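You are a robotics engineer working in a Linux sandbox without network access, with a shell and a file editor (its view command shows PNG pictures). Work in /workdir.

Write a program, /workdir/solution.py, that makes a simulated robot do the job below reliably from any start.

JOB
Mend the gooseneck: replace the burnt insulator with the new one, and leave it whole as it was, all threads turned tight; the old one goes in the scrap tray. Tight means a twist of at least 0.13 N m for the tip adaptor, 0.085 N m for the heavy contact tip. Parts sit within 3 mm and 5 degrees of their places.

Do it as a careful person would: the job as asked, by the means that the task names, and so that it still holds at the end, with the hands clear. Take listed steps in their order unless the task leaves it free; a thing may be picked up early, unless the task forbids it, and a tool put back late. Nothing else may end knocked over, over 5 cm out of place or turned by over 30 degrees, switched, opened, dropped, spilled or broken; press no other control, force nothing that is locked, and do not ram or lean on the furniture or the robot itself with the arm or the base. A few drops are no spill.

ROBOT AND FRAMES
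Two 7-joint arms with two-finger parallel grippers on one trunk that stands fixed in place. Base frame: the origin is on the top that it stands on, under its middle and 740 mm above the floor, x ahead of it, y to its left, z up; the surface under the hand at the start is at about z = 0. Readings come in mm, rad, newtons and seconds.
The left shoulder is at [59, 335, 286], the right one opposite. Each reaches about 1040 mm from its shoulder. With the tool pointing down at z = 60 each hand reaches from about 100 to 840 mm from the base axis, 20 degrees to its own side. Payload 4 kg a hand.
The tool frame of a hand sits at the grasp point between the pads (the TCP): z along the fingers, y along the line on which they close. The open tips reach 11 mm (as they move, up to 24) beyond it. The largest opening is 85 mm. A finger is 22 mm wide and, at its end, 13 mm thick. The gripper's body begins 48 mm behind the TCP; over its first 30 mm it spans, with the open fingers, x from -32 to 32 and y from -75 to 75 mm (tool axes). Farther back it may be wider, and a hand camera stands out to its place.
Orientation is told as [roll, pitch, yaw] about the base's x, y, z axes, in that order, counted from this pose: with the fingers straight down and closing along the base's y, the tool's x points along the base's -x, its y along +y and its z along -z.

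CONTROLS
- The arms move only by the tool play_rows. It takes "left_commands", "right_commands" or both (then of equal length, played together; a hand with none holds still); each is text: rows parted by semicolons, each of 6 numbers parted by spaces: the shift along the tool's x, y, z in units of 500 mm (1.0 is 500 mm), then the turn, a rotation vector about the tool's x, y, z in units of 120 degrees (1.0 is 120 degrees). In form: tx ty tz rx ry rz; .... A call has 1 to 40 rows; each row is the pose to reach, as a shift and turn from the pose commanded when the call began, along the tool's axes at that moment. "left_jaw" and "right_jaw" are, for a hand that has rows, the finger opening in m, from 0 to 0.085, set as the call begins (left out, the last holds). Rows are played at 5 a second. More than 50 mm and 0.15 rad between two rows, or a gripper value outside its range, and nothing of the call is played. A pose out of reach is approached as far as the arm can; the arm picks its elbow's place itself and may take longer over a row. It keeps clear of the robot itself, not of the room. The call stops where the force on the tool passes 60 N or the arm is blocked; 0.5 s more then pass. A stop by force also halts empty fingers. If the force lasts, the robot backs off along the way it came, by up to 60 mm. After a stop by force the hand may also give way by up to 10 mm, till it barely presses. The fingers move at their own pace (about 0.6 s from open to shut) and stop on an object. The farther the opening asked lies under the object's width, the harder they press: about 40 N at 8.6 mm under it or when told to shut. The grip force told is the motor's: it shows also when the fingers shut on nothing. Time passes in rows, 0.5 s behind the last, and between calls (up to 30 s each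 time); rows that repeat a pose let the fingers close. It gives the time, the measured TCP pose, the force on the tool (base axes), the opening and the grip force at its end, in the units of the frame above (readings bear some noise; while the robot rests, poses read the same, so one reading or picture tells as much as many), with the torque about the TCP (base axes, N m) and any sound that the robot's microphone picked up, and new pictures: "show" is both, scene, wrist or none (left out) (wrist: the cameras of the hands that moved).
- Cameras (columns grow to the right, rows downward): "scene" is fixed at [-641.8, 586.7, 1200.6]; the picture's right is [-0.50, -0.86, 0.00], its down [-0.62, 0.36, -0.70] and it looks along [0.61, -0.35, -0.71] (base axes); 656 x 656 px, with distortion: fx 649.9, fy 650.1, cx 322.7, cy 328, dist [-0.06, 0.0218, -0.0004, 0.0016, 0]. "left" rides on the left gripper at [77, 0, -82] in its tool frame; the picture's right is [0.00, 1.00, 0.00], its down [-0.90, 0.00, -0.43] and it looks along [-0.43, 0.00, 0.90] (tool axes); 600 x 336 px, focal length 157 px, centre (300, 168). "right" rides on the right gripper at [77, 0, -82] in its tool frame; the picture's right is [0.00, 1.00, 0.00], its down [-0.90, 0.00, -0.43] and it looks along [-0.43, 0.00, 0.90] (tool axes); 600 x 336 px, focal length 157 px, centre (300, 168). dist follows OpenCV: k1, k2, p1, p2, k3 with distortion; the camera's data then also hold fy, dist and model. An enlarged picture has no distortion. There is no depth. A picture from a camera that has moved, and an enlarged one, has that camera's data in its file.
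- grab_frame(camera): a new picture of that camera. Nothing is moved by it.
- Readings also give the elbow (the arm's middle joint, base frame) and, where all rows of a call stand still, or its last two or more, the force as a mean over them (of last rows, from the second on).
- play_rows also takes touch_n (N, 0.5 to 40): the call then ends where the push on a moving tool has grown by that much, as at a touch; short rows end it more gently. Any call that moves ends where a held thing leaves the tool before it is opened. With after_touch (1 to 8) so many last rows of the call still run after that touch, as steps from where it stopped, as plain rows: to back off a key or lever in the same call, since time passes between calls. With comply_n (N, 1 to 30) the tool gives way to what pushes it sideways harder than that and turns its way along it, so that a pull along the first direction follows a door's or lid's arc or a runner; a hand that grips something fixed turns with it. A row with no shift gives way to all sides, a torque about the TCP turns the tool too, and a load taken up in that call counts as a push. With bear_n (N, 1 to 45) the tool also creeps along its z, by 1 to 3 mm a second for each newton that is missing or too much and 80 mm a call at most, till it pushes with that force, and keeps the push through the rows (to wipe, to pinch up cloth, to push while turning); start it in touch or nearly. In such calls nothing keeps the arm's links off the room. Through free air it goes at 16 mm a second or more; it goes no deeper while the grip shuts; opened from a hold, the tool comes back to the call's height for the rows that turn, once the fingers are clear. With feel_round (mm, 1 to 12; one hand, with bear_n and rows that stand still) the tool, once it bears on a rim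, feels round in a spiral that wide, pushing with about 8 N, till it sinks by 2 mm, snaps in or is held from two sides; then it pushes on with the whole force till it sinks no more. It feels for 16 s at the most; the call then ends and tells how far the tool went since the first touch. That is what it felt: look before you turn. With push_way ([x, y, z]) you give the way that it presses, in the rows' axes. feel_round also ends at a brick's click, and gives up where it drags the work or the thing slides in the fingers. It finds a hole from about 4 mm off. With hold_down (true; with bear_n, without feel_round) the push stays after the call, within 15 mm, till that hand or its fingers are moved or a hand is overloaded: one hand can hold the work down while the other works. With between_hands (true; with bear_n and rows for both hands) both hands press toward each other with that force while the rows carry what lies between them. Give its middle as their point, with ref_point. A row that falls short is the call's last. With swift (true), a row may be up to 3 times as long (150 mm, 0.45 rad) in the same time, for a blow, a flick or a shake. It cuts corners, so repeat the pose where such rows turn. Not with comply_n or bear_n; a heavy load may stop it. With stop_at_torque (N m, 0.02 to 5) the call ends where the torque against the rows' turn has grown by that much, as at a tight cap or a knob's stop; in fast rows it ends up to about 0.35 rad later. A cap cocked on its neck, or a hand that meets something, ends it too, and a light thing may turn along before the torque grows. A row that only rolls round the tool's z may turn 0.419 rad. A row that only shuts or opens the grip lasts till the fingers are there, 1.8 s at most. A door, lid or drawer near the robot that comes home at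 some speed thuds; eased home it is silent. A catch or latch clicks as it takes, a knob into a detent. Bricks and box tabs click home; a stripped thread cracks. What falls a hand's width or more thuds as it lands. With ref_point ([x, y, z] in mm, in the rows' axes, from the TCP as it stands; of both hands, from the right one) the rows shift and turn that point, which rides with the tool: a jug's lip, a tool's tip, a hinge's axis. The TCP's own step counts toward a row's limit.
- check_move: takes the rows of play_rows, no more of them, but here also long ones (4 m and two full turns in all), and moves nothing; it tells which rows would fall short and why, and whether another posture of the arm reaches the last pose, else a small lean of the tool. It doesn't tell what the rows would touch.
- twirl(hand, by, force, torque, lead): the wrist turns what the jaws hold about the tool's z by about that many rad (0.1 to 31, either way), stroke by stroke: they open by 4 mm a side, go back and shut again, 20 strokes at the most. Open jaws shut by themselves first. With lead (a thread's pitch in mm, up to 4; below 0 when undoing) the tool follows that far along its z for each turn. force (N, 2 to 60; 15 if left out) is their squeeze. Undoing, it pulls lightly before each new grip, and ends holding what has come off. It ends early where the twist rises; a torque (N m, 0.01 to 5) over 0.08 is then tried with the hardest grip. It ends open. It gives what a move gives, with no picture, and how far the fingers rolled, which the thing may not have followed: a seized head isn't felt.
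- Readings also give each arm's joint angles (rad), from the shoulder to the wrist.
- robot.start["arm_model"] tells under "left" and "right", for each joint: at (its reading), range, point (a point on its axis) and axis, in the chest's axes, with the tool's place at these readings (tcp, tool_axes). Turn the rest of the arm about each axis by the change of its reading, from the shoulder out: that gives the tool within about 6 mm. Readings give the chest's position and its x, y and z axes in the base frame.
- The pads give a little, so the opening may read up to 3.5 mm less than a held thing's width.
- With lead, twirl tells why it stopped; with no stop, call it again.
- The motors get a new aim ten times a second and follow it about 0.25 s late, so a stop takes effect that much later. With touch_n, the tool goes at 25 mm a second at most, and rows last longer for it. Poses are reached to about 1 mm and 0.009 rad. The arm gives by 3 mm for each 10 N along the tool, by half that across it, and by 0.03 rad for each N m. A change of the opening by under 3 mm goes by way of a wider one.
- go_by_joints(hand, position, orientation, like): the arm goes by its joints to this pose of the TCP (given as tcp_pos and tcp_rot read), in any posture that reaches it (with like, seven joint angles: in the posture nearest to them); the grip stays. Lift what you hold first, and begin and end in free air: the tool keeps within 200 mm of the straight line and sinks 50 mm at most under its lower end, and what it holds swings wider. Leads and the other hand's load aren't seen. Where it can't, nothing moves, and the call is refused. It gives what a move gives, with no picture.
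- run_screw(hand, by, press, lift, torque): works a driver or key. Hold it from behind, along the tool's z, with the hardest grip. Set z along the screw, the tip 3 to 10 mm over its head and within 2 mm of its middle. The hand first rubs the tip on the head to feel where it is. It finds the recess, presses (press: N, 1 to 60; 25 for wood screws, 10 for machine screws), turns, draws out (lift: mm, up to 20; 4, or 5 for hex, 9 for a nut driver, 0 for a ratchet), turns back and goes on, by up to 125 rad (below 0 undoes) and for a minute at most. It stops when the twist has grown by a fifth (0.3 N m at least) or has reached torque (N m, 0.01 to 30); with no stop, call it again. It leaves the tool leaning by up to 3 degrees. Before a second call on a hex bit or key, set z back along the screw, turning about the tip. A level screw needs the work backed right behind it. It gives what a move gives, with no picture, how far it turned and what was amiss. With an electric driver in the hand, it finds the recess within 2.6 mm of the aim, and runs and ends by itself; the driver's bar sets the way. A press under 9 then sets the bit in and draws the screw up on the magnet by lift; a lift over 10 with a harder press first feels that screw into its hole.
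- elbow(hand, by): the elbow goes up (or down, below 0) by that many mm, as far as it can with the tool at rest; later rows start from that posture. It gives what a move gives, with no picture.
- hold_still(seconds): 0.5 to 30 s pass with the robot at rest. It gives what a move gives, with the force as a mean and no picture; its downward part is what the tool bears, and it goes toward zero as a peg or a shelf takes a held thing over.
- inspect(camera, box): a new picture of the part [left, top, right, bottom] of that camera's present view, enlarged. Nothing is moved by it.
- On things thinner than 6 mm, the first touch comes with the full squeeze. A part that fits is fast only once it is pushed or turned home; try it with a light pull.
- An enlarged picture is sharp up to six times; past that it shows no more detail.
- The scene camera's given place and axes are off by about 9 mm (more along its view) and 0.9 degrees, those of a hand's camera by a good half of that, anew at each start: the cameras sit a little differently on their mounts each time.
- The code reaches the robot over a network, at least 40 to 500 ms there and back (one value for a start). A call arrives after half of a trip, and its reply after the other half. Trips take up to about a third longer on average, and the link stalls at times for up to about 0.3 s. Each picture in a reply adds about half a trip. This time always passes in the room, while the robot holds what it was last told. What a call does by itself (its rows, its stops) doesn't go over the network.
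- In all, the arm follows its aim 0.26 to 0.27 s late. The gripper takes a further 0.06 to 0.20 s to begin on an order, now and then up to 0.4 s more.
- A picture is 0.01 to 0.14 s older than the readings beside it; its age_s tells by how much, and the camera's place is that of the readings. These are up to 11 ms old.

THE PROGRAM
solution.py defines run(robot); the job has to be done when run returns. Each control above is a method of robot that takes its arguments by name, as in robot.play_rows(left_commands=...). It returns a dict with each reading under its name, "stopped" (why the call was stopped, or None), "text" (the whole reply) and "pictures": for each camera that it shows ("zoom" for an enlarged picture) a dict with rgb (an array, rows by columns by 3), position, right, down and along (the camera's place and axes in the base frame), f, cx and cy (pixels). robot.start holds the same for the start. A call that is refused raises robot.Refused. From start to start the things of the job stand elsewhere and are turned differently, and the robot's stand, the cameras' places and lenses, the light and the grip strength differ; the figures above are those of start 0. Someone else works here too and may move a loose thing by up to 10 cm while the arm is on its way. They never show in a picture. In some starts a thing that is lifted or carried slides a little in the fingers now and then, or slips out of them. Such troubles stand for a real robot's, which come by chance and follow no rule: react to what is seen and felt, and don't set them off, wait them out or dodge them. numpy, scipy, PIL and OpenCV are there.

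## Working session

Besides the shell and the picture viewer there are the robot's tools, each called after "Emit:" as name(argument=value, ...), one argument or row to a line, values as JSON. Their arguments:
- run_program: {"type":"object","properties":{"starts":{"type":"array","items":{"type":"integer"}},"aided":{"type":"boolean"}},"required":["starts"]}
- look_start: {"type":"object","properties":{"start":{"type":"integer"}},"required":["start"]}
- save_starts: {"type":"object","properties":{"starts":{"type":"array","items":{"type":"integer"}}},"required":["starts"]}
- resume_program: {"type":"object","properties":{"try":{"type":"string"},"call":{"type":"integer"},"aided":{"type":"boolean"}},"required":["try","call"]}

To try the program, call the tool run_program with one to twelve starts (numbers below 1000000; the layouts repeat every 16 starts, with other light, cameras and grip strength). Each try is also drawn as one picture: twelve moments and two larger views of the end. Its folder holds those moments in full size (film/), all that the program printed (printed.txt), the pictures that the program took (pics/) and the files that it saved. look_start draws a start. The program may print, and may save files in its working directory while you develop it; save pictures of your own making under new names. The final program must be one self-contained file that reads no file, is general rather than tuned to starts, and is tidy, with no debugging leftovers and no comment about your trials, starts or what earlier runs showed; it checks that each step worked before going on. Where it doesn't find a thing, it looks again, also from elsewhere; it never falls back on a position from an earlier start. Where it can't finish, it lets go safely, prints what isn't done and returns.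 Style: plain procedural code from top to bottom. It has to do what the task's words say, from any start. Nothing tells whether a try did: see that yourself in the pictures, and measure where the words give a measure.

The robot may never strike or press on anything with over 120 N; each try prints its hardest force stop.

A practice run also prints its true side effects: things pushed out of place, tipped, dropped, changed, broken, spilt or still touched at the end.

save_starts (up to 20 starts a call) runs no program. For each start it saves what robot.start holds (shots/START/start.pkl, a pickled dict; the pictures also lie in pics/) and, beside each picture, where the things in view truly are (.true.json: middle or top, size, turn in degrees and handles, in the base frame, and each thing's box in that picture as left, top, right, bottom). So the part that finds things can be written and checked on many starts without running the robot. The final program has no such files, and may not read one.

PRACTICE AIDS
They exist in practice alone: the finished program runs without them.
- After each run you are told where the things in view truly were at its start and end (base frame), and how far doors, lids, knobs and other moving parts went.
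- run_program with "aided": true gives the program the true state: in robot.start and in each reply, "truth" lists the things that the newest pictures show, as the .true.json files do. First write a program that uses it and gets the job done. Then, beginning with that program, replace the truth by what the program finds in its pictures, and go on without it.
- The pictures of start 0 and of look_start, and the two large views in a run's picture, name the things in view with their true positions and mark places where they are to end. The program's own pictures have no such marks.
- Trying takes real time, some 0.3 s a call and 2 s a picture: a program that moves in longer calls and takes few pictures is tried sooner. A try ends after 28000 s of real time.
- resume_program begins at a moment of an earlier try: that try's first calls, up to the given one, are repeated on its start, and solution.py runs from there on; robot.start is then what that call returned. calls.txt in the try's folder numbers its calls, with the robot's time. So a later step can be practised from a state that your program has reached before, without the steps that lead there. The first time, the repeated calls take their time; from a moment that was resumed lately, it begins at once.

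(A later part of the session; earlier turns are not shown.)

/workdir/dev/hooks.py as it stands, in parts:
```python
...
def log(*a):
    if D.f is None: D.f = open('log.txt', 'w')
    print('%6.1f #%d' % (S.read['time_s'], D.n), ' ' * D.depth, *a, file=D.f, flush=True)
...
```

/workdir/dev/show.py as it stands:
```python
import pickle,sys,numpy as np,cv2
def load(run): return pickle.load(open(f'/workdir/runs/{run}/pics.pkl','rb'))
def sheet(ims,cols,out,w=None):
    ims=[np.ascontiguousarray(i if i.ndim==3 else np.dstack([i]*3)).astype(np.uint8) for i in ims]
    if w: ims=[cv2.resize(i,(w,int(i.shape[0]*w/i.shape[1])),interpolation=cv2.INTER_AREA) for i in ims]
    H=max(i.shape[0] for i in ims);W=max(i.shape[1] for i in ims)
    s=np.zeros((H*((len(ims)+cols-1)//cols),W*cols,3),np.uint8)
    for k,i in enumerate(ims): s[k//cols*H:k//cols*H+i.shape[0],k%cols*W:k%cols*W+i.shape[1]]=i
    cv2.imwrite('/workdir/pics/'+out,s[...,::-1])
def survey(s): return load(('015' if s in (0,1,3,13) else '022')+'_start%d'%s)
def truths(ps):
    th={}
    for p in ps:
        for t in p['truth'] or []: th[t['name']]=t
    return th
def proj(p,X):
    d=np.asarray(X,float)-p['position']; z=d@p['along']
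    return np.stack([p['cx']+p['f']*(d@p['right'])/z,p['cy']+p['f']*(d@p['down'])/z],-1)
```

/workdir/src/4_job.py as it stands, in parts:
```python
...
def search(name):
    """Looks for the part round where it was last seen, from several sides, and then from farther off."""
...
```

Emit:
run_program(
  starts=[0,1,2,3,4,6,8,10,11,12,14,15],
  aided=true,
)

```text
start 0: the program ran to its end; ended at 387 s after 376 calls; force stops 0; side effects: none; picture: runs/041_start0/film.png
truly, at the start (base frame, mm): insulator middle [153.0, 58.0, 8.0], turned -95.0 degrees; push-on nozzle middle [42.0, 155.0, 165.0], turned -90.0 degrees; scrap top [82.0, -179.0, 4.0], turned -124.0 degrees; leaflet middle [272.0, 398.0, 133.0], turned -78.0 degrees
truly, at the end (base frame, mm): insulator middle [153.0, 58.0, 8.0], turned -95.0 degrees; gas diffuser middle [42.0, 155.0, 162.0], turned -90.0 degrees; spatter guard middle [42.0, 155.0, 178.0], turned -90.0 degrees; tip adaptor middle [42.0, 155.0, 150.0], turned -90.0 degrees; heavy contact tip middle [42.0, 155.0, 182.0], turned -90.0 degrees; push-on nozzle middle [-17.0, 168.0, 14.0], turned -2.0 degrees; burnt insulator middle [42.0, 155.0, 133.0], turned -90.0 degrees; scrap top [82.0, -179.0, 4.0], turned -124.0 degrees; inlet guide middle [-48.0, -125.0, 20.0], turned -92.0 degrees
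Setback: the nozzle slipped out of the fingers 
Setback: the nozzle slipped out of the fingers 
Setback: the nozzle slipped out of the fingers 
Setback: the nozzle slipped out of the fingers 
Setback: the nozzle slipped out of the fingers 
Setback: no hand can get at the nozzle T([-17.0, 168.0, 14.0] tilt 90 yaw -2.0 @376)

start 1: the program ran to its end; ended at 113 s after 76 calls; force stops 0; side effects: none; picture: runs/041_start1/film.png
truly, at the start (base frame, mm): insulator middle [190.0, -135.0, 8.0], turned 34.0 degrees; push-on nozzle middle [108.0, -205.0, 165.0], turned 90.0 degrees; scrap top [72.0, 135.0, 4.0], turned 103.0 degrees; inlet guide middle [198.0, 75.0, 20.0], turned 88.0 degrees
truly, at the end (base frame, mm): insulator middle [190.0, -135.0, 8.0], turned 34.0 degrees; gas diffuser middle [108.0, -205.0, 162.0], turned 90.0 degrees; spatter guard middle [108.0, -205.0, 178.0], turned 90.0 degrees; tip adaptor middle [108.0, -205.0, 150.0], turned 90.0 degrees; heavy contact tip middle [108.0, -205.0, 182.0], turned 90.0 degrees; push-on nozzle middle [-15.0, -195.0, 14.0], turned 79.0 degrees; burnt insulator middle [108.0, -205.0, 133.0], turned 90.0 degrees; scrap top [72.0, 135.0, 4.0], turned 103.0 degrees; grooved drive roll middle [-142.0, -45.0, 10.0], turned 84.0 degrees; leaflet middle [-134.0, -446.0, 133.0], turned 91.0 degrees; inlet guide middle [198.0, 75.0, 20.0], turned 88.0 degrees; scrap tray middle [72.0, 135.0, 13.0], turned 103.0 degrees
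Setback: the nozzle slipped out of the fingers 
Setback: no hand can get at the nozzle T([-15.0, -195.0, 14.0] tilt 90 yaw 79.0 @76)

start 2: the program ran to its end; ended at 789 s after 400 calls; force stops 0; side effects: none; picture: runs/041_start2/film.png
truly, at the start (base frame, mm): insulator middle [258.0, -177.0, 8.0], turned -85.0 degrees; push-on nozzle middle [158.0, -155.0, 165.0], turned 90.0 degrees
truly, at the end (base frame, mm): insulator middle [158.0, -155.0, 133.0], turned -95.0 degrees; gas diffuser middle [158.0, -155.0, 162.0], turned 109.0 degrees; spatter guard middle [159.0, -155.0, 178.0], turned 112.0 degrees; heavy contact tip middle [158.0, -155.0, 182.0], turned 86.0 degrees; push-on nozzle middle [158.0, -155.0, 165.0], turned 90.0 degrees; burnt insulator middle [43.0, 172.0, 12.0], turned 56.0 degrees; scrap top [47.0, 164.0, 4.0], turned 75.0 degrees; scrap tray middle [47.0, 164.0, 13.0], turned 75.0 degrees; inlet guide middle [248.0, 125.0, 20.0], turned 88.0 degrees
Setback: the head slipped out of the fingers 
Setback: the head is no longer in the fingers T([286.0, -294.0, 52.0] tilt 0 yaw 111.0 @161)
Setback: the head slipped out of the fingers 
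The gooseneck is mended.

start 3: the program ran to its end; ended at 650 s after 322 calls; force stops 0; side effects: none; picture: runs/041_start3/film.png
truly, at the start (base frame, mm): insulator middle [286.0, 198.0, 8.0], turned 152.0 degrees; heavy contact tip middle [210.0, 292.0, 182.0], turned -135.0 degrees; push-on nozzle middle [210.0, 292.0, 165.0], turned -135.0 degrees; scrap top [173.0, 74.0, 4.0], turned -122.0 degrees; grooved drive roll middle [274.0, 2.0, 10.0], turned -141.0 degrees; leaflet middle [565.0, 223.0, 133.0], turned -150.0 degrees
truly, at the end (base frame, mm): insulator middle [286.0, 198.0, 8.0], turned 152.0 degrees; gas diffuser middle [210.0, 292.0, 162.0], turned -135.0 degrees; spatter guard middle [210.0, 291.0, 178.0], turned -134.0 degrees; tip adaptor middle [210.0, 292.0, 150.0], turned -135.0 degrees; heavy contact tip middle [210.0, 292.0, 182.0], turned -135.0 degrees; push-on nozzle middle [345.0, 10.0, 40.0], turned -159.0 degrees; burnt insulator middle [210.0, 292.0, 133.0], turned -135.0 degrees; scrap top [173.0, 74.0, 4.0], turned -122.0 degrees; grooved drive roll middle [274.0, 2.0, 10.0], turned -141.0 degrees; scrap tray middle [173.0, 74.0, 13.0], turned -122.0 degrees; leaflet middle [567.0, 229.0, 133.0], turned -151.0 degrees
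Setback: the nozzle slipped out of the fingers 
Setback: the nozzle slipped out of the fingers 
Setback: the nozzle is not to be seen T([345.0, 10.0, 40.0] tilt 180 yaw -159.0 @322)

start 4: the program ran to its end; ended at 495 s after 295 calls; force stops 0; side effects: tr burnt was dropped, not set down; picture: runs/041_start4/film.png
truly, at the start (base frame, mm): insulator middle [203.0, -194.0, 8.0], turned 160.0 degrees; heavy contact tip middle [203.0, -285.0, 182.0], turned -45.0 degrees; push-on nozzle middle [203.0, -285.0, 165.0], turned -45.0 degrees; scrap top [442.0, -482.0, 4.0], turned -56.0 degrees; leaflet middle [319.0, -28.0, 133.0], turned -41.0 degrees; inlet guide middle [337.0, -547.0, 20.0], turned -47.0 degrees; grooved drive roll middle [493.0, -221.0, 10.0], turned -51.0 degrees; scrap tray middle [442.0, -482.0, 13.0], turned -56.0 degrees
truly, at the end (base frame, mm): insulator middle [203.0, -194.0, 8.0], turned 160.0 degrees; gas diffuser middle [-78.0, -154.0, 32.0], turned -66.0 degrees; spatter guard middle [155.0, -77.0, 7.0], turned 38.0 degrees; tip adaptor middle [-78.0, -154.0, 20.0], turned -66.0 degrees; heavy contact tip middle [-78.0, -154.0, 52.0], turned -65.0 degrees; push-on nozzle middle [321.0, -255.0, 40.0], turned -54.0 degrees; burnt insulator middle [35.0, -297.0, 8.0], turned -71.0 degrees; scrap top [442.0, -482.0, 4.0], turned -56.0 degrees; leaflet middle [319.0, -28.0, 133.0], turned -41.0 degrees; grooved drive roll middle [493.0, -221.0, 10.0], turned -51.0 degrees; scrap tray middle [442.0, -482.0, 13.0], turned -56.0 degrees
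Setback: the guard slipped out of the fingers 
Setback: the burnt insulator slipped out of the fingers 
Setback: the burnt insulator is not to be seen T([35.0, -297.0, 8.0] tilt 0 yaw -71.0 @278)

start 6: the program ran to its end; ended at 487 s after 281 calls; force stops 0; side effects: tr nozzle on the floor; picture: runs/041_start6/film.png
truly, at the start (base frame, mm): insulator middle [28.0, -184.0, 8.0], turned -139.0 degrees; push-on nozzle middle [108.0, -205.0, 165.0], turned 90.0 degrees; scrap top [86.0, 143.0, 4.0], turned 86.0 degrees
truly, at the end (base frame, mm): insulator middle [28.0, -184.0, 8.0], turned -139.0 degrees; gas diffuser middle [108.0, -205.0, 162.0], turned 90.0 degrees; spatter guard middle [108.0, -205.0, 178.0], turned 90.0 degrees; tip adaptor middle [108.0, -205.0, 150.0], turned 90.0 degrees; heavy contact tip middle [108.0, -205.0, 182.0], turned 90.0 degrees; burnt insulator middle [108.0, -205.0, 133.0], turned 90.0 degrees; scrap top [86.0, 143.0, 4.0], turned 86.0 degrees; scrap tray middle [86.0, 143.0, 13.0], turned 86.0 degrees; grooved drive roll middle [-142.0, -45.0, 10.0], turned 84.0 degrees
Setback: the nozzle slipped out of the fingers 
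Setback: no hand can get at the nozzle T([549.0, -263.0, -726.0] tilt 90 yaw -89.0 @270)

start 8: the program ran to its end; ended at 1004 s after 724 calls; force stops 0; side effects: tr guard is still touched; picture: runs/041_start8/film.png
truly, at the start (base frame, mm): insulator middle [17.0, -106.0, 8.0], turned 128.0 degrees; heavy contact tip middle [108.0, -205.0, 182.0], turned 90.0 degrees; push-on nozzle middle [108.0, -205.0, 165.0], turned 90.0 degrees; scrap top [106.0, 129.0, 4.0], turned 88.0 degrees
truly, at the end (base frame, mm): insulator middle [108.0, -205.0, 133.0], turned 138.0 degrees; gas diffuser middle [108.0, -205.0, 162.0], turned 122.0 degrees; spatter guard middle [286.0, -27.0, 341.0], turned 99.0 degrees; tip adaptor middle [108.0, -205.0, 150.0], turned 122.0 degrees; heavy contact tip middle [108.0, -205.0, 182.0], turned 102.0 degrees; push-on nozzle middle [170.0, -25.0, 40.0], turned 82.0 degrees; burnt insulator middle [99.0, 130.0, 12.0], turned 39.0 degrees; scrap top [106.0, 129.0, 4.0], turned 88.0 degrees; inlet guide middle [198.0, 75.0, 20.0], turned 88.0 degrees; scrap tray middle [106.0, 129.0, 13.0], turned 88.0 degrees
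Setback: the guard slipped out of the fingers 
Setback: the nozzle stood in the way of the guard T([187.0, -155.0, 10.0] tilt 90 yaw -84.0 @380)
Setback: the hand does not get over the gooseneck T([226.0, -181.0, 7.0] tilt 180 yaw 142.0 @402)
Setback: the guard slipped out of the fingers 
Setback: the hand does not get over the gooseneck T([241.0, -118.0, 7.0] tilt 180 yaw -152.0 @459)
Setback: the guard slipped out of the fingers 
Setback: the hand does not get over the gooseneck T([211.0, -160.0, 7.0] tilt 180 yaw -178.0 @632)
Setback: the guard slipped out of the fingers 
Setback: the hand does not get over the gooseneck T([213.0, -230.0, 7.0] tilt 0 yaw 61.0 @689)

start 10: the program ran to its end; ended at 308 s after 191 calls; force stops 0; side effects: none; picture: runs/041_start10/film.png
truly, at the start (base frame, mm): insulator middle [31.0, 159.0, 8.0], turned -153.0 degrees; heavy contact tip middle [210.0, 292.0, 182.0], turned -135.0 degrees; push-on nozzle middle [210.0, 292.0, 165.0], turned -135.0 degrees; scrap top [142.0, 45.0, 4.0], turned -135.0 degrees; leaflet middle [555.0, 228.0, 133.0], turned -142.0 degrees; grooved drive roll middle [274.0, 2.0, 10.0], turned -141.0 degrees; scrap tray middle [142.0, 45.0, 13.0], turned -135.0 degrees
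truly, at the end (base frame, mm): insulator middle [31.0, 159.0, 8.0], turned -153.0 degrees; gas diffuser middle [210.0, 292.0, 162.0], turned -135.0 degrees; spatter guard middle [209.0, 292.0, 178.0], turned -136.0 degrees; tip adaptor middle [210.0, 292.0, 150.0], turned -135.0 degrees; heavy contact tip middle [210.0, 292.0, 182.0], turned -135.0 degrees; push-on nozzle middle [359.0, 180.0, 40.0], turned -159.0 degrees; burnt insulator middle [210.0, 292.0, 133.0], turned -135.0 degrees; scrap top [142.0, 45.0, 4.0], turned -135.0 degrees; leaflet middle [559.0, 225.0, 133.0], turned -140.0 degrees; grooved drive roll middle [274.0, 2.0, 10.0], turned -141.0 degrees; scrap tray middle [142.0, 45.0, 13.0], turned -135.0 degrees
Setback: the nozzle slipped out of the fingers 
Setback: the nozzle is not to be seen T([359.0, 180.0, 40.0] tilt 150 yaw -159.0 @191)

start 11: the program ran to its end; ended at 229 s after 250 calls; force stops 0; side effects: none; picture: runs/041_start11/film.png
truly, at the start (base frame, mm): insulator middle [137.0, -255.0, 8.0], turned -146.0 degrees; heavy contact tip middle [203.0, -285.0, 182.0], turned -45.0 degrees; push-on nozzle middle [203.0, -285.0, 165.0], turned -45.0 degrees; scrap top [435.0, -405.0, 4.0], turned -6.0 degrees; leaflet middle [309.0, 54.0, 133.0], turned -30.0 degrees; inlet guide middle [337.0, -547.0, 20.0], turned -47.0 degrees; grooved drive roll middle [493.0, -221.0, 10.0], turned -51.0 degrees
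truly, at the end (base frame, mm): insulator middle [175.0, -59.0, 8.0], turned -47.0 degrees; gas diffuser middle [203.0, -285.0, 162.0], turned -45.0 degrees; spatter guard middle [209.0, -300.0, 20.0], turned -42.0 degrees; tip adaptor middle [203.0, -285.0, 150.0], turned -45.0 degrees; heavy contact tip middle [203.0, -285.0, 182.0], turned -45.0 degrees; push-on nozzle middle [240.0, -174.0, 40.0], turned -38.0 degrees; burnt insulator middle [203.0, -285.0, 133.0], turned -45.0 degrees; scrap top [435.0, -405.0, 4.0], turned -6.0 degrees; leaflet middle [309.0, 54.0, 133.0], turned -30.0 degrees; grooved drive roll middle [493.0, -221.0, 10.0], turned -51.0 degrees
Setback: the guard slipped out of the fingers 
Setback: the new insulator stood in the way of the guard T([209.0, -300.0, 20.0] tilt 90 yaw -42.0 @248)
Setback: no hand can get at the guard T([209.0, -300.0, 20.0] tilt 90 yaw -42.0 @248)

start 12: the program ran to its end; ended at 619 s after 1078 calls; force stops 0; side effects: tr burnt was dropped, not set down; picture: runs/041_start12/film.png
truly, at the start (base frame, mm): insulator middle [308.0, -80.0, 8.0], turned 30.0 degrees; heavy contact tip middle [158.0, -155.0, 182.0], turned 90.0 degrees; push-on nozzle middle [158.0, -155.0, 165.0], turned 90.0 degrees; scrap top [51.0, 172.0, 4.0], turned 110.0 degrees; inlet guide middle [248.0, 125.0, 20.0], turned 88.0 degrees
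truly, at the end (base frame, mm): insulator middle [308.0, -80.0, 8.0], turned 30.0 degrees; gas diffuser middle [297.0, 48.0, 32.0], turned 130.0 degrees; spatter guard middle [171.0, 18.0, 7.0], turned 98.0 degrees; tip adaptor middle [297.0, 48.0, 20.0], turned 130.0 degrees; heavy contact tip middle [297.0, 48.0, 52.0], turned 131.0 degrees; push-on nozzle middle [260.0, -236.0, 40.0], turned 109.0 degrees; burnt insulator middle [65.0, 169.0, 15.0], turned 77.0 degrees; scrap top [51.0, 172.0, 4.0], turned 110.0 degrees; leaflet middle [-114.0, -338.0, 133.0], turned 91.0 degrees
Setback: the nozzle slipped out of the fingers 
Setback: the burnt insulator slipped out of the fingers 
Setback: the scrap tray is out of reach T([65.0, 169.0, 15.0] tilt 90 yaw 77.0 @202)
Setback: the scrap tray is not in sight T([65.0, 169.0, 15.0] tilt 90 yaw 77.0 @327)
Setback: the scrap tray is not in sight T([65.0, 169.0, 15.0] tilt 90 yaw 77.0 @452)
Setback: the scrap tray is not in sight T([65.0, 169.0, 15.0] tilt 90 yaw 77.0 @578)
Setback: the scrap tray is not in sight T([65.0, 169.0, 15.0] tilt 90 yaw 77.0 @703)
Setback: the scrap tray is not in sight T([65.0, 169.0, 15.0] tilt 90 yaw 77.0 @828)
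Setback: the scrap tray is not in sight T([65.0, 169.0, 15.0] tilt 90 yaw 77.0 @953)
Setback: the scrap tray is not in sight T([65.0, 169.0, 15.0] tilt 90 yaw 77.0 @1078)

start 14: the program ran to its end; ended at 819 s after 460 calls; force stops 0; side effects: none; picture: runs/041_start14/film.png
truly, at the start (base frame, mm): insulator middle [313.0, -461.0, 8.0], turned -149.0 degrees; heavy contact tip middle [203.0, -285.0, 182.0], turned -45.0 degrees; push-on nozzle middle [203.0, -285.0, 165.0], turned -45.0 degrees; scrap top [433.0, -331.0, 4.0], turned -64.0 degrees; leaflet middle [361.0, 58.0, 133.0], turned -33.0 degrees; grooved drive roll middle [493.0, -221.0, 10.0], turned -51.0 degrees; inlet guide middle [337.0, -547.0, 20.0], turned -47.0 degrees
truly, at the end (base frame, mm): insulator middle [203.0, -285.0, 133.0], turned -8.0 degrees; gas diffuser middle [203.0, -285.0, 162.0], turned 129.0 degrees; spatter guard middle [203.0, -286.0, 178.0], turned -43.0 degrees; tip adaptor middle [203.0, -285.0, 150.0], turned 129.0 degrees; heavy contact tip middle [203.0, -285.0, 182.0], turned 104.0 degrees; push-on nozzle middle [203.0, -285.0, 165.0], turned -43.0 degrees; burnt insulator middle [430.0, -337.0, 12.0], turned -81.0 degrees; scrap top [433.0, -331.0, 4.0], turned -64.0 degrees; leaflet middle [361.0, 58.0, 133.0], turned -33.0 degrees
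Setback: the guard slipped out of the fingers 
Setback: the burnt insulator slipped out of the fingers 
Setback: the new insulator slipped out of the fingers 
Setback: the guard slipped out of the fingers 
The gooseneck is mended.

start 15: the program ran to its end; ended at 723 s after 505 calls; force stops 0; side effects: none; picture: runs/041_start15/film.png
truly, at the start (base frame, mm): insulator middle [195.0, 49.0, 8.0], turned 13.0 degrees; push-on nozzle middle [92.0, 105.0, 165.0], turned -90.0 degrees; scrap top [100.0, -129.0, 4.0], turned 97.0 degrees; leaflet middle [290.0, 414.0, 133.0], turned -90.0 degrees; grooved drive roll middle [342.0, -55.0, 10.0], turned -96.0 degrees
truly, at the end (base frame, mm): insulator middle [93.0, 105.0, 133.0], turned 179.0 degrees; gas diffuser middle [92.0, 105.0, 162.0], turned -48.0 degrees; spatter guard middle [109.0, 112.0, 17.0], turned 24.0 degrees; tip adaptor middle [92.0, 105.0, 150.0], turned -48.0 degrees; heavy contact tip middle [92.0, 105.0, 182.0], turned -72.0 degrees; push-on nozzle middle [206.0, -79.0, 40.0], turned -96.0 degrees; burnt insulator middle [96.0, -126.0, 12.0], turned -58.0 degrees; scrap top [100.0, -129.0, 4.0], turned 97.0 degrees; grooved drive roll middle [342.0, -55.0, 10.0], turned -96.0 degrees; scrap tray middle [100.0, -129.0, 13.0], turned 97.0 degrees; inlet guide middle [2.0, -175.0, 20.0], turned -92.0 degrees
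Setback: the head slipped out of the fingers 
Setback: the new insulator slipped out of the fingers 
Setback: the guard slipped out of the fingers 
Setback: the fingers do not get round the guard T([109.0, 112.0, 17.0] tilt 180 yaw 24.0 @320)
Setback: the guard is not to be seen T([109.0, 112.0, 17.0] tilt 180 yaw 24.0 @505)
```

```bash
cd /workdir && grep -n -B22 -A8 -m1 "SETBACK the hand does not get over" runs/041_start8/log.txt | cut -c1-230; grep wrist_limit runs/041_start8/log.txt; echo; grep -n -A22 -m1 "> look_for_tray" runs/041_start12/log.txt | cut -c1-230
```

```text
494- 700.0 #416    . check left hand would fall short: row 22, 23, 24, 25, 26, 27, 28, 29, 30, 31, 32, 33, 34 (row 22: joint 6, 7 at its end (1 is at the shoulder); short by 8.0 mm and 0.07 rad; another posture of the arm reach
495- 700.0 #417    . check left hand would fall short: row 23, 24, 25, 26, 27, 28, 29, 30, 31, 32, 33, 34, 35, 36 (row 23: joint 6, 7 at its end (1 is at the shoulder); short by 13.0 mm and 0.122 rad; another posture of the arm
496- 700.0 #418    . check left hand would fall short: row 15, 16, 17, 18, 19, 20, 21, 22, 23, 24, 25, 26, 27, 28 (row 15: the arm would meet the robot's body; short by 8.0 mm and 0.157 rad; another posture of the arm reaches t
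497- 700.0 #419    . check left hand would fall short: row 16, 17, 18, 19, 20, 21, 22, 23, 24, 25, 26, 27, 28, 29, 30 (row 16: the arm would meet the robot's body; short by 7.0 mm and 0.157 rad; another posture of the arm reach
498- 700.0 #420    . check left hand would fall short: row 21, 22, 23, 24, 25, 26, 27, 28, 29, 30, 31, 32, 33, 34, 35, 36 (row 21: joint 6, 7 at its end (1 is at the shoulder); short by 4.0 mm and 0.087 rad; another posture of 
499- 700.0 #421    . check left hand would fall short: row 22, 23, 24, 25, 26, 27, 28, 29, 30, 31, 32, 33, 34, 35, 36, 37, 38 (row 22: joint 6, 7 at its end (1 is at the shoulder); short by 6.0 mm and 0.14 rad; another posture 
500- 704.0 #422    . l [ 226.9 -179.9   61.1] [0.  0.  1.2] F [0.3, -0.4, -0.6] Mz 0.02 w 20.0 e52 J1.4,0.8,0.3,1.5,2.8,-0.9,-2.2  ['head pan, tilt: [-0.305, 1.201]']
501- 707.7 #424    . l [302.8 -13.9 358.8] [0.01 0.   2.19] F [-0.5, 0.6, -0.8] Mz 0.01 w 20.0 e140 J1.8,0.5,1.4,1.4,2.7,-1.6,-2.6  ['head pan, tilt: [-0.305, 1.201]']
502- 709.8 #425    . l [302.7 -14.  358.9] [0.01 0.   2.19] F [0.7, 0.6, 0.4] Mz 0.04 w 20.0 e62 J1.5,0.3,0.8,1.4,2.9,-1.5,-2.9 {'hand': 'left', 'by': 36.17180819833601} ['head pan, tilt: [-0.305, 1.201]']
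503- 709.8 #426    . check left hand would fall short: row 6, 7, 8, 9, 10, 11, 12, 13 (row 6: the arm would meet the robot's body; short by 27.0 mm and 0.087 rad; another posture of the arm reaches the last pose)
504- 709.8 #427    . check left hand would fall short: row 6, 7, 8, 9, 10, 11, 12, 13, 14 (row 6: the arm would meet the robot's body; short by 22.0 mm and 0.07 rad; another posture of the arm reaches the last pose)
505- 709.8 #428    . check left hand would fall short: row 10, 11, 12, 13, 14, 15, 16, 17, 18, 19, 20, 21, 22, 23 (row 10: joint 6, 7 at its end (1 is at the shoulder); short by 14.0 mm and 0.035 rad; another posture of the arm
506- 709.8 #429    . check left hand would fall short: row 10, 11, 12, 13, 14, 15, 16, 17, 18, 19, 20, 21, 22, 23, 24 (row 10: joint 6, 7 at its end (1 is at the shoulder); short by 23.0 mm and 0.052 rad; another posture of the
507- 709.8 #430    . check left hand would fall short: row 6, 7, 8, 9, 10, 11, 12, 13 (row 6: joint 6, 7 at its end (1 is at the shoulder); short by 27.0 mm and 0.122 rad; another posture of the arm reaches the last pose)
508- 709.8 #431    . check left hand would fall short: row 6, 7, 8, 9, 10, 11, 12, 13, 14 (row 6: joint 6, 7 at its end (1 is at the shoulder); short by 31.0 mm and 0.14 rad; another posture of the arm reaches the last pose)
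509- 709.8 #432    . check left hand would fall short: row 11, 12, 13, 14, 15, 16, 17, 18, 19, 20, 21, 22, 23, 24, 25 (row 11: joint 6, 7 at its end (1 is at the shoulder); short by 20.0 mm and 0.087 rad; another posture of the
510- 709.8 #433    . check left hand would fall short: row 10, 11, 12, 13, 14, 15, 16, 17, 18, 19, 20, 21, 22, 23, 24, 25, 26 (row 10: joint 6, 7 at its end (1 is at the shoulder); short by 5.0 mm and 0.035 rad; another posture
511- 709.8 #434    . check left hand would fall short: row 6, 7, 8, 9, 10, 11, 12, 13, 14, 15, 16 (row 6: joint 6, 7 at its end (1 is at the shoulder); short by 8.0 mm and 0.035 rad; another posture of the arm reaches the last 
512- 709.8 #435    . check left hand would fall short: row 6, 7, 8, 9, 10, 11, 12, 13, 14, 15, 16, 17 (row 6: joint 6, 7 at its end (1 is at the shoulder); short by 11.0 mm and 0.07 rad; another posture of the arm reaches the l
513- 709.8 #436    . check left hand would fall short: row 10, 11, 12, 13, 14, 15, 16, 17, 18, 19, 20, 21, 22, 23, 24, 25, 26 (row 10: joint 6, 7 at its end (1 is at the shoulder); short by 11.0 mm and 0.105 rad; another postur
514- 709.8 #437    . check left hand would fall short: row 10, 11, 12, 13, 14, 15, 16, 17, 18, 19, 20, 21, 22, 23, 24, 25, 26, 27 (row 10: joint 6, 7 at its end (1 is at the shoulder); short by 12.0 mm and 0.122 rad; another po
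515- 709.8 #437   = go left [3] 50 -> None
516: 709.8 #437   SETBACK the hand does not get over the gooseneck
517- 709.8 #437  > back_off
518- 713.6 #438   . l [302.7 -14.  358.7] [0.01 0.   2.19] F [-0.5, -0.8, -0.5] Mz -0.01 w 20.0 e62 J1.5,0.3,0.8,1.4,2.9,-1.5,-2.9  ['head pan, tilt: [-0.305, 1.201]']
519- 713.6 #438   > set_down left left
520- 716.7 #440     . l [ 254.2 -107.6  127.4] [-0.    0.    2.27] F [0.3, -0.3, -0.2] Mz 0.0 w 20.0 e177 J1.8,0.8,1.1,1.7,2.4,-1.1,-2.7  ['head pan, tilt: [-0.305, 1.201]']
521- 718.0 #441     . l [ 235.1 -130.3   70. ] [-0.   -0.    2.29] F [0.7, -0.2, 0.2] Mz 0.01 w 48.1 e181 J1.8,0.9,1.0,1.7,2.3,-1.1,-2.8 {'left_jaw': 0.048} ['head pan, tilt: [-0.305, 1.201]', 'heard: thud']
522- 718.0 #441     INJECT guard [ 244. -119.  100.]
523- 719.5 #442     . l [ 235.1 -130.3   70.1] [ 0.   -0.    2.29] F [-0.3, -0.9, -1.5] Mz -0.02 w 0.2 e180 J1.8,0.9,1.0,1.7,2.3,-1.1,-2.8 {'left_jaw': 0.0} ['head pan, tilt: [-0.305, 1.201]']
524- 719.5 #442     SETBACK the guard slipped out of the fingers
  61.7 #46   = wrist_limit left -1 -> 222.0
  61.7 #49   = wrist_limit left 1 -> 341.0

273: 332.4 #204   > look_for_tray left
274- 340.4 #206     . l [ 160.3 -154.4  262.1] [ 0.   -0.01 -1.01] F [-0.5, -0.8, 0.6] Mz 0.05 w 85.3 e-26 J1.2,0.5,-0.2,1.4,0.1,1.3,2.7  
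275- 340.4 #206    = go left [17] -> [ 156.97 -154.5   260.     -1.02    0.  ]
276- 340.4 #207    = find_tray [1] -> None T([51.0, 172.0, 13.0] tilt 0 yaw 110.0 @207)
277- 346.9 #209     . l [ 358.8 -154.1  263. ] [-0.    0.01  2.13] F [0.4, 0.3, -0.1] Mz -0.01 w 85.3 e63 J1.3,0.7,0.6,1.1,-0.3,1.5,0.2  
278- 346.9 #209    = go left [17] -> [ 356.97 -154.5   260.      2.13    0.  ]
279- 346.9 #210    = find_tray [1] -> None T([51.0, 172.0, 13.0] tilt 0 yaw 110.0 @207)
280- 350.0 #212     . l [259.9  18.2 256.1] [0.   0.01 2.15] F [0.7, 0.6, -0.4] Mz 0.01 w 85.3 e37 J1.5,0.2,0.6,1.8,-0.1,1.1,0.1  
281- 350.0 #212    = go left [17] -> [256.97  18.7  260.     2.14   0.  ]
282- 350.0 #213    = find_tray [1] -> None T([51.0, 172.0, 13.0] tilt 0 yaw 110.0 @213)
283- 353.0 #214     . l [259.9  18.1 256.1] [0.   0.01 2.15] F [0.2, -0.3, -0.1] Mz 0.01 w 85.3 e37 J1.5,0.2,0.6,1.8,-0.1,1.1,0.1  
284- 355.5 #216     . l [381.7  58.2 360.1] [0.   0.01 2.44] F [0.5, -0.9, 0.6] Mz -0.04 w 85.3 e58 J1.2,0.3,0.8,1.4,-0.2,1.5,0.2  
285- 355.5 #216    = go left [17] -> None
286- 361.6 #218     . l [ -39.6 -157.9  261. ] [-0.01  0.    1.38] F [0.3, 0.1, 0.7] Mz -0.02 w 85.3 e37 J2.0,0.5,0.4,1.4,-0.2,1.3,0.1  
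287- 361.6 #218    = go left [17] -> [ -43.03 -154.5   260.      1.37    0.  ]
288- 361.6 #219    = find_tray [1] -> None T([51.0, 172.0, 13.0] tilt 0 yaw 110.0 @219)
289- 361.6 #220     . check left hand would fall short: row 7, 8, 9, 10, 11, 12, 13 (row 7: the arm would meet the other arm; short by 30.0 mm and 0.035 rad; no clear posture reaches the last pose from here)
290- 361.6 #221     . check left hand would fall short: row 16, 17, 18, 19, 20, 21, 22, 23 (row 16: joint 6 at its end (1 is at the shoulder); short by 11.0 mm and 0.017 rad; no clear posture reaches the last pose from here)
291- 361.6 #222     . check left hand would fall short: row 15, 16, 17, 18, 19, 20, 21, 22, 23 (row 15: joint 6 at its end (1 is at the shoulder); short by 13.0 mm and 0.017 rad; no clear posture reaches the last pose from here)
292- 361.6 #223     . check left hand would fall short: row 7, 8, 9, 10, 11, 12, 13 (row 7: the arm would meet the other arm; short by 21.0 mm and 0.017 rad; no clear posture reaches the last pose from here)
293- 361.6 #224     . check left hand would fall short: row 16, 17, 18, 19, 20, 21, 22, 23 (row 16: joint 6 at its end (1 is at the shoulder); short by 11.0 mm and 0.017 rad; no clear posture reaches the last pose from here)
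294- 361.6 #225     . check left hand would fall short: row 15, 16, 17, 18, 19, 20, 21, 22, 23 (row 15: joint 6 at its end (1 is at the shoulder); short by 13.0 mm and 0.017 rad; no clear posture reaches the last pose from here)
295- 361.6 #226     . check left hand would fall short: row 7, 8, 9, 10, 11, 12, 13 (row 7: the arm would meet the other arm; short by 36.0 mm and 0.105 rad; no clear posture reaches the last pose from here)
```

```bash
cd /workdir && grep -n "leant\|limit\|blocked" runs/041_start*/log.txt | grep -v "check\|wrist_limit" | cut -c10-330 | head -20; grep -n "find_leaflet" runs/041_start3/log.txt runs/041_start10/log.txt | cut -c1-200; grep -n -A60 "INJECT" runs/041_start10/log.txt | grep -v "refine\|check" | cut -c1-200 | head -24
```

```text
runs/041_start3/log.txt:44:  69.2 #48   = find_leaflet [9] -> [520.   310.     3.66] T([565.0, 223.0, 133.0] tilt 0 yaw -150.0 @42)
runs/041_start10/log.txt:45:  54.2 #49   = find_leaflet [9] -> [485.   300.     3.83] T([555.0, 228.0, 133.0] tilt 0 yaw -142.0 @43)
60:  73.7 #61     INJECT nozzle [285. 258. 295.]
61-  75.0 #62     . r [306.5 245.8 260.7] [-0.    0.   -3.02] F [0.0, 0.5, 0.2] Mz 0.01 w 0.0 e-24 J1.3,0.8,0.3,0.7,-0.2,1.6,-0.9 {'right_jaw': 0.0} 
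62-  75.0 #62     SETBACK the nozzle slipped out of the fingers
63-  75.0 #62  > back_off
64-  76.2 #63   . r [306.5 245.8 260.6] [-0.    0.   -3.02] F [0.7, 0.1, -0.7] Mz -0.03 w 46.3 e-24 J1.3,0.8,0.3,0.7,-0.2,1.6,-0.9 {'right_jaw': np.float64(0.046)} 
65-  77.0 #64   . r [306.5 245.8 260.6] [-0.    0.   -3.02] F [0.4, 0.2, 0.2] Mz 0.01 w 46.3 e-24 J1.3,0.8,0.3,0.7,-0.2,1.6,-0.9  
66-  77.0 #64  > take_off nozzle
67-  77.0 #64   > grab nozzle right
68-  77.0 #64    > search nozzle
69-  80.3 #66      . r [305.5 245.5 291.4] [ 0.    0.   -1.97] F [-0.6, -0.1, 0.5] Mz -0.01 w 85.1 e-4 J1.2,0.8,0.1,0.6,-0.1,1.7,0.0 {'right_jaw': 0.085} 
70-  80.3 #66     = go right [17] -> [306.5  245.8  290.     4.32   0.  ]
92- 103.6 #76      . r [305.7 246.  290.9] [-0.    0.    2.92] F [-0.1, 0.5, -0.4] Mz -0.02 w 85.1 e-24 J1.3,0.8,0.3,0.6,-0.2,1.7,-1.3 {'right_jaw': 0.085} 
93- 103.6 #76     = go right [17] -> [306.5  245.8  290.     2.92   0.  ]
117- 130.7 #88      . r [306.1 246.1 290.9] [ 0.    0.   -0.57] F [0.4, -0.1, -0.9] Mz -0.01 w 85.1 e18 J1.1,0.8,-0.1,0.6,0.1,1.7,1.4 {'right_jaw': 0.085} 
118- 130.7 #88     = go right [17] -> [306.5  245.8  290.     5.72   0.  ]
```

```bash
cd /workdir && grep -n " \. l " runs/041_start8/log.txt | awk '$0 ~ /J[^ ]*,(2\.[0-9]|-2\.[0-9]|3\.[0-9]),-/' | head -1 | cut -c1-200; n=$(grep -n " \. l " runs/041_start8/log.txt | awk '$0 ~ /J[^ ]*,(2\.[0-9]|-2\.[0-9]|3\.[0-9]),-/' | head -1 | cut -d: -f1); sed -n "$((n-40)),${n}p" runs/041_start8/log.txt | grep -v "check\|refine" | cut -c1-170 | tail -16; echo; grep -n " \. r \|go right" runs/041_start10/log.txt | tail -n +34 | cut -c1-190 | tail -22; python3 dev/rv.py 041_start12 207 219 all
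```

```text
79: 109.8 #76     . l [170.  -29.1  70.8] [ 0.    0.   -3.01] F [-1.2, -0.1, -0.1] Mz 0.0 w 19.8 e36 J1.5,0.5,0.3,2.1,-0.2,0.6,-1.2  ['head pan, tilt: [-0.305, 1.201]']
  89.7 #62    = lower left [ 210.98 -159.87   47.5     3.28    0.  ] 16 2.5 -> 0.6
  89.7 #62    > release left [ 210. -160.    0.    0.    0.]
  90.8 #63     . l [ 212.2 -158.3   48.1] [-0.  0. -3.] F [-1.0, 0.2, -1.0] Mz -0.01 w 43.6 e42 J1.4,0.8,0.3,1.6,-0.3,0.8,-1.2 {'left_jaw': 0.043} ['head pan, tilt: [-0.3
  92.8 #64     . l [ 212.3 -157.8  120.8] [-0.    0.   -3.01] F [0.1, -0.3, -0.3] Mz 0.03 w 43.6 e39 J1.4,0.7,0.3,1.6,-0.2,1.0,-1.2  ['head pan, tilt: [-0.305, 1.201]']
  92.8 #65  > take_off guard
  92.8 #65   > grab guard left
  96.0 #67     . l [ 106.  -203.3  252.7] [ 0.    0.   -2.87] F [-0.7, 0.9, -0.5] Mz -0.02 w 35.9 e39 J1.7,0.6,0.3,1.2,-0.2,1.3,-1.6 {'left_jaw': 0.0356} ['head pan, tilt
  96.0 #67    = go left [3] 55 35.6 -> [ 108.34 -204.49  197.5     3.42    0.  ]
  97.5 #70    . l [ 106.1 -203.3  252.8] [ 0.    0.   -2.87] F [-0.6, -0.2, 0.2] Mz 0.0 w 35.9 e39 J1.7,0.6,0.3,1.2,-0.2,1.3,-1.6  ['head pan, tilt: [-0.305, 1.201]']
  98.6 #71     . l [ 108.6 -204.9  252.4] [ 0.    0.   -2.87] F [0.3, 0.3, 0.6] Mz -0.02 w 35.9 e37 J1.7,0.6,0.3,1.2,-0.2,1.3,-1.6  ['head pan, tilt: [-0.305, 1.201]']
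 102.1 #72     . l [ 110.  -205.4  196.9] [ 0.    0.   -2.87] F [-0.9, 0.7, 0.6] Mz -0.01 w 35.9 e40 J1.7,0.6,0.3,1.3,-0.2,1.2,-1.6 {'touch_n': 3} ['head pan, tilt: [-0.3
 102.1 #72    = lower left [ 108.34 -204.49  197.5     3.42    0.  ] 0 4 -> 0.0
 103.4 #73    . l [ 110.  -205.1  197.2] [ 0.    0.   -2.87] F [-0.3, 1.3, 1.3] Mz 0.0 w 19.8 e40 J1.7,0.6,0.3,1.3,-0.2,1.2,-1.6 {'left_jaw': 0.0} ['head pan, tilt: [-0.3
 105.5 #74    . l [ 110.9 -204.1  247.9] [ 0.    0.   -2.87] F [-0.1, 1.1, 0.5] Mz 0.03 w 19.8 e39 J1.7,0.6,0.3,1.3,-0.2,1.3,-1.6  ['head pan, tilt: [-0.305, 1.201]']
 105.5 #74   > set_down left left
 109.8 #76     . l [170.  -29.1  70.8] [ 0.    0.   -3.01] F [-1.2, -0.1, -0.1] Mz 0.0 w 19.8 e36 J1.5,0.5,0.3,2.1,-0.2,0.6,-1.2  ['head pan, tilt: [-0.305, 1.201]']

117: 130.7 #88      . r [306.1 246.1 290.9] [ 0.    0.   -0.57] F [0.4, -0.1, -0.9] Mz -0.01 w 85.1 e18 J1.1,0.8,-0.1,0.6,0.1,1.7,1.4 {'right_jaw': 0.085} 
118: 130.7 #88     = go right [17] -> [306.5  245.8  290.     5.72   0.  ]
148: 154.8 #106      . r [443.9 191.4 328.4] [ 0.    0.01 -1.74] F [0.1, 0.0, -0.4] Mz -0.01 w 85.1 e5 J0.9,1.1,-0.0,0.0,0.0,2.0,0.5 {'right_jaw': 0.085} ['right hand out of reach, approache
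149: 158.4 #108      . r [458.4 183.9 288.2] [-0.   -0.   -2.92] F [-0.3, 0.2, 0.5] Mz -0.02 w 85.1 e-17 J1.0,1.0,0.4,0.4,-0.3,1.8,-0.6 {'right_jaw': 0.085} 
150: 158.4 #108     = go right [17] -> [458.31 183.66 290.     3.36   0.  ]
175: 175.2 #119       . r [458.4 184.  288. ] [-0.   -0.   -2.92] F [-0.2, 0.1, 0.6] Mz -0.02 w 85.1 e-17 J1.0,1.0,0.4,0.4,-0.3,1.8,-0.6  
176: 177.1 #121       . r [457.  184.4 322.5] [-0.    0.   -2.92] F [0.7, -0.7, 0.6] Mz 0.02 w 85.1 e4 J0.9,1.1,0.4,0.0,-0.4,2.0,-0.7  ['right hand out of reach, approached as far as the arm
177: 180.4 #123       . r [316.1  -2.1 362.5] [ 0.   -0.   -2.23] F [0.1, -0.2, 0.1] Mz -0.02 w 85.1 e-18 J1.1,0.2,0.3,1.4,-0.1,1.5,0.1  
178: 182.5 #124       . r [ 113.7 -106.7  439.9] [ 0.   -0.   -1.81] F [-0.8, -1.1, -0.3] Mz -0.03 w 85.1 e-4 J1.2,-0.2,-0.1,1.6,-0.0,1.7,0.0 {'hand': 'right'} 
207: 225.0 #141      . r [181.8 304.3 292.6] [-0.    0.   -1.75] F [0.2, -0.9, 0.5] Mz -0.01 w 85.1 e15 J1.4,0.9,-0.1,0.4,0.1,1.8,-0.0 {'right_jaw': 0.085} ['right hand out of reach, approac
208: 227.6 #143      . r [185.7 307.2 290.9] [ 0.  -0.  -2.1] F [-0.1, -0.8, -0.6] Mz 0.01 w 85.1 e8 J1.4,1.0,-0.1,0.4,0.1,1.8,-0.4 {'right_jaw': 0.085} 
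209: 227.6 #143     = go right [17] -> [184.77 307.91 290.     4.18   0.  ]
241: 251.4 #163      . r [109.2 245.1 290.3] [ 0.  -0.  -1.3] F [-0.4, -0.9, 0.1] Mz 0.02 w 85.1 e37 J1.4,0.7,-0.3,0.9,0.2,1.5,0.3 {'right_jaw': 0.085} 
242: 251.4 #163     = go right [17] -> [106.5  245.8  290.     4.99   0.  ]
264: 271.2 #173      . r [206.6  73.4 289. ] [ 0.    0.   -1.91] F [-0.6, -0.3, -0.7] Mz -0.01 w 85.1 e16 J1.1,0.3,-0.1,1.5,0.0,1.3,-0.0 {'right_jaw': 0.085} 
265: 271.2 #173     = go right [17] -> [206.5   72.59 290.     4.37   0.  ]
287: 294.9 #183      . r [408.6  72.7 287.7] [ 0.   -0.   -2.28] F [-0.5, 0.2, -0.1] Mz -0.02 w 85.1 e7 J0.8,0.6,-0.0,1.2,0.0,1.4,0.0 {'right_jaw': 0.085} 
288: 294.9 #183     = go right [17] -> [406.5   72.59 290.     4.01   0.  ]
4 [(336, 600, 3), (336, 600, 3), (336, 600, 3)]
```

View /workdir/pics/v.png

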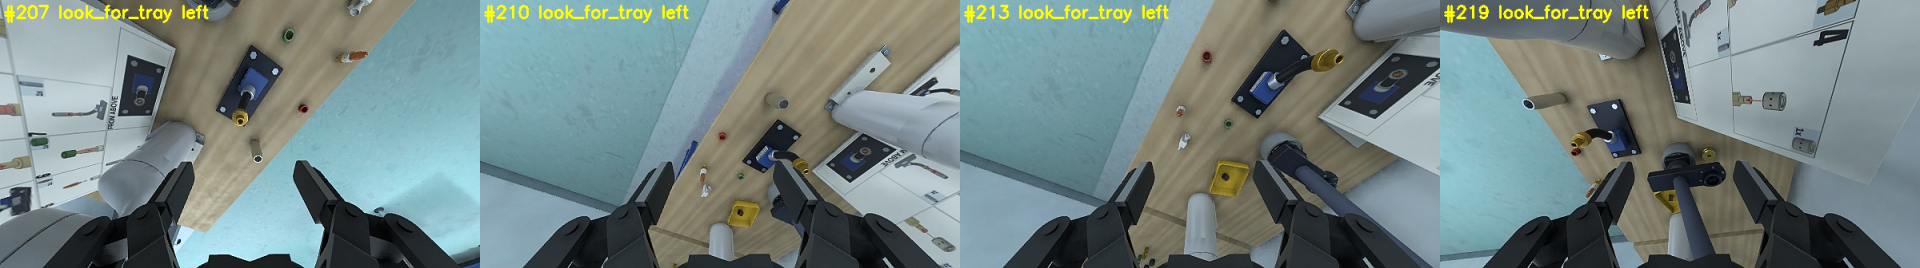

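View /workdir/runs/041_start10/film.png

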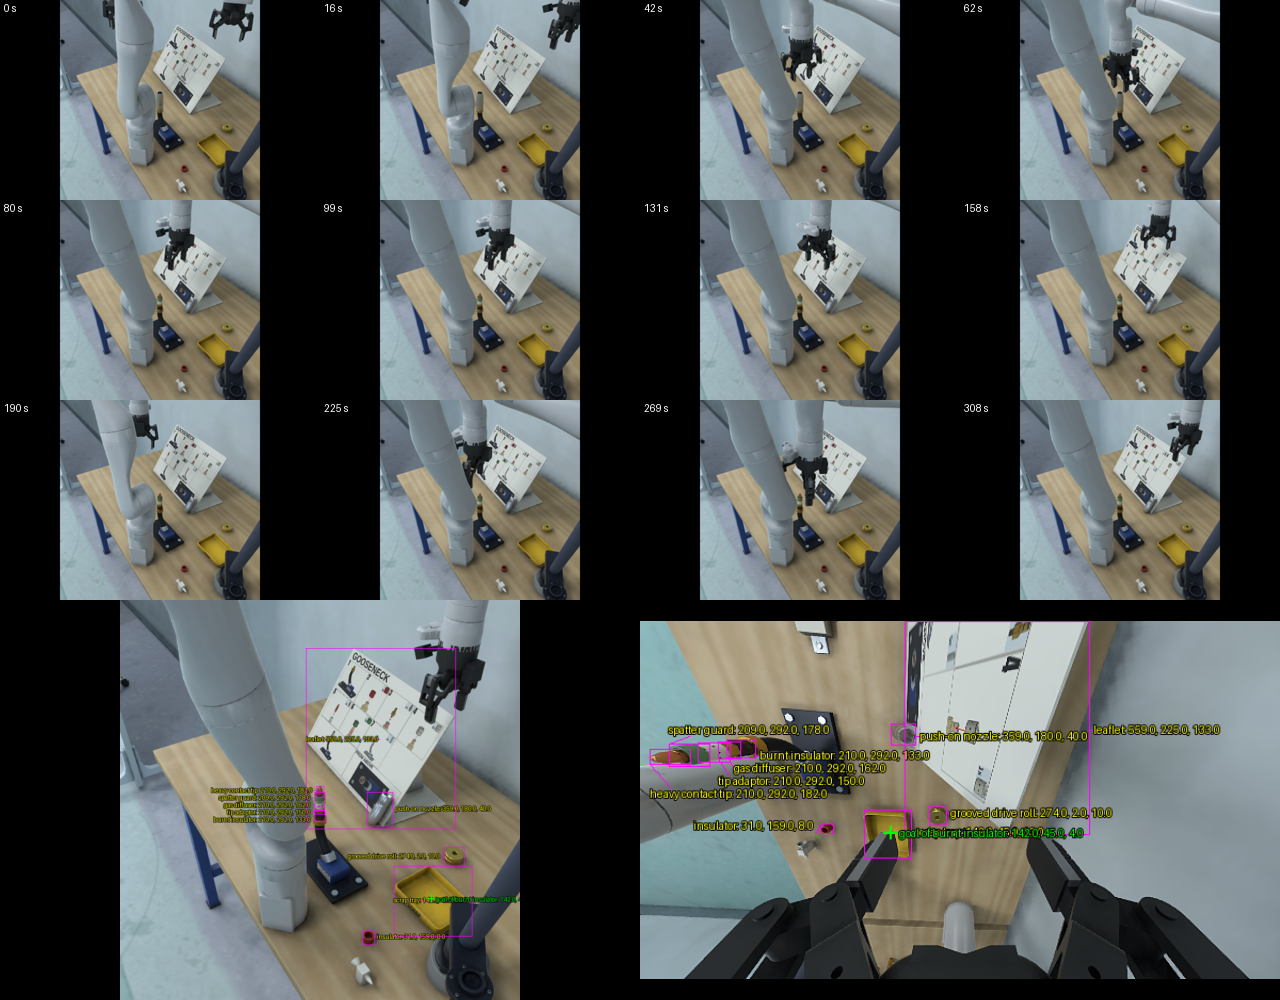

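```bash
cd /workdir && python3 - <<'E'
import re,glob
for f in sorted(glob.glob('runs/04[01]*/log.txt')):
    L=open(f).read().split('\n'); last={}; out=[]
    for i,l in enumerate(L):
        m=re.search(r'\. ([lr]) .* J([-\d.,]+)',l)
        if m:
            j=[float(x) for x in m.group(2).split(',')]
            fl=abs(j[4])>1.7 or j[5]<0
            if fl and not last.get(m.group(1)): out.append((i+1,j))
            last[m.group(1)]=fl
    if out: print(f,out)
E
sed -n 466,492p runs/041_start8/log.txt | grep -v refine | cut -c1-150
```

```text
runs/040_start102/log.txt [(123, [0.4, 1.0, -0.7, 2.4, 0.3, -0.8, 0.8])]
runs/041_start14/log.txt [(283, [0.3, 0.7, 0.7, 2.2, 0.4, -0.5, -0.7]), (298, [-1.1, 1.2, -1.0, 1.8, 3.1, -0.2, -1.7]), (340, [0.7, 0.6, -0.3, 2.5, 1.8, 0.8, 0.2])]
runs/041_start3/log.txt [(101, [0.4, 0.9, -0.7, 2.1, -0.4, -0.2, 1.4]), (291, [1.3, 0.7, 0.2, 2.3, 1.9, 0.4, 0.2])]
runs/041_start8/log.txt [(465, [0.4, 1.0, -0.5, 2.1, 1.3, -0.6, 0.1])]
 674.1 #393    = go left [5] 45 -> [ 231.74 -163.07   22.25    1.19    1.02]
 675.2 #394     . l [ 232.8 -163.7   66.6] [0.01 1.02 1.2 ] F [-1.1, -0.4, -0.4] Mz 0.01 w 20.0 e-135 J0.4,1.0,-0.5,2.1,1.3,-0.6,0.0  ['head pan, tilt
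 680.0 #395     . l [ 233.2 -163.8   23.6] [0.01 1.02 1.2 ] F [1.2, 0.3, 0.7] Mz 0.0 w 20.0 e-134 J0.4,1.1,-0.5,2.1,1.2,-0.6,0.2 {'touch_n': 3} ['head
 680.0 #395    = lower left [ 231.74 -163.07   22.25    1.19    1.02] 16 2.5 -> 1.3
 680.0 #395    > release left [ 225.   -180.      0.     -2.41    0.  ]
 681.1 #396     . l [ 233.2 -163.8   23.5] [0.01 1.02 1.2 ] F [-0.6, -0.7, -0.3] Mz 0.0 w 36.0 e-134 J0.4,1.1,-0.5,2.1,1.2,-0.6,0.2 {'left_jaw': 0.035
 682.9 #397     . l [ 233.8 -163.1   78.7] [0.01 1.02 1.19] F [0.7, 1.0, -0.3] Mz -0.02 w 36.0 e-138 J0.3,1.0,-0.6,2.1,1.3,-0.6,0.0  ['head pan, tilt:
 682.9 #398   > grab guard left
 685.1 #399     . l [ 233.7 -163.3   78.6] [0.01 1.02 1.19] F [0.7, -0.3, 0.4] Mz -0.01 w 36.0 e-52 J0.6,0.9,-0.2,2.1,1.3,-0.8,-0.1 {'hand': 'left', '
 688.8 #401     . l [ 226.5 -180.4   81.4] [0.  0.  1.2] F [0.1, 0.2, 0.0] Mz -0.02 w 36.0 e112 J1.6,0.8,0.7,1.5,2.5,-1.0,-2.0 {'left_jaw': 0.0356} ['
 688.8 #401    = go left [14] 55 35.6 -> [ 226.5  -180.     26.5     1.19    0.  ]
 690.5 #404    . l [ 226.4 -180.3   81.3] [0.  0.  1.2] F [0.2, 0.4, 0.7] Mz 0.02 w 36.0 e112 J1.6,0.8,0.7,1.5,2.5,-1.0,-2.0  ['head pan, tilt: [-0.30
 691.6 #405     . l [ 226.1 -181.1   81.1] [0.  0.  1.2] F [-0.2, -0.2, 0.2] Mz 0.0 w 36.0 e113 J1.6,0.8,0.7,1.5,2.5,-1.0,-2.0  ['head pan, tilt: [-0.
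 695.1 #406     . l [ 225.8 -180.9   25.5] [0.  0.  1.2] F [0.2, 0.1, 0.1] Mz -0.01 w 36.0 e115 J1.6,0.9,0.6,1.5,2.5,-0.9,-1.9 {'touch_n': 3} ['head p
 695.1 #406    = lower left [ 226.25 -180.75   26.5     1.19    0.  ] 0 4 -> 0.0
 696.5 #407    . l [ 225.9 -181.    25.8] [0.  0.  1.2] F [-0.1, -0.3, -0.5] Mz 0.04 w 20.0 e114 J1.6,0.9,0.6,1.5,2.5,-0.9,-1.9 {'left_jaw': 0.0} ['he
 698.2 #408    . l [ 226.2 -180.6   61.8] [0.  0.  1.2] F [0.3, 0.6, -0.4] Mz -0.01 w 20.0 e115 J1.6,0.9,0.7,1.5,2.5,-1.0,-2.0  ['head pan, tilt: [-0.
 700.0 #409    . l [ 226.3 -180.5   60.9] [0.  0.  1.2] F [-0.2, 0.5, -0.2] Mz 0.03 w 20.0 e42 J1.4,0.8,0.3,1.5,2.9,-0.9,-2.2 {'hand': 'left', 'by': 2
 700.0 #410    . check left hand would fall short: row 14, 15, 16, 17, 18, 19, 20, 21, 22, 23 (row 14: the arm would meet the robot's body; short by 4
 700.0 #411    . check left hand would fall short: row 15, 16, 17, 18, 19, 20, 21, 22, 23, 24, 25 (row 15: the arm would meet the robot's body; short 
 700.0 #412    . check left hand would fall short: row 21, 22, 23, 24, 25, 26, 27, 28, 29, 30 (row 21: joint 6, 7 at its end (1 is at the shoulder); s
 700.0 #413    . check left hand would fall short: row 21, 22, 23, 24, 25, 26, 27, 28, 29, 30, 31, 32 (row 21: joint 6, 7 at its end (1 is at the shou
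 700.0 #414    . check left hand would fall short: row 14, 15, 16, 17, 18, 19, 20, 21, 22, 23, 24, 25 (row 14: the arm would meet the robot's body; sh
```

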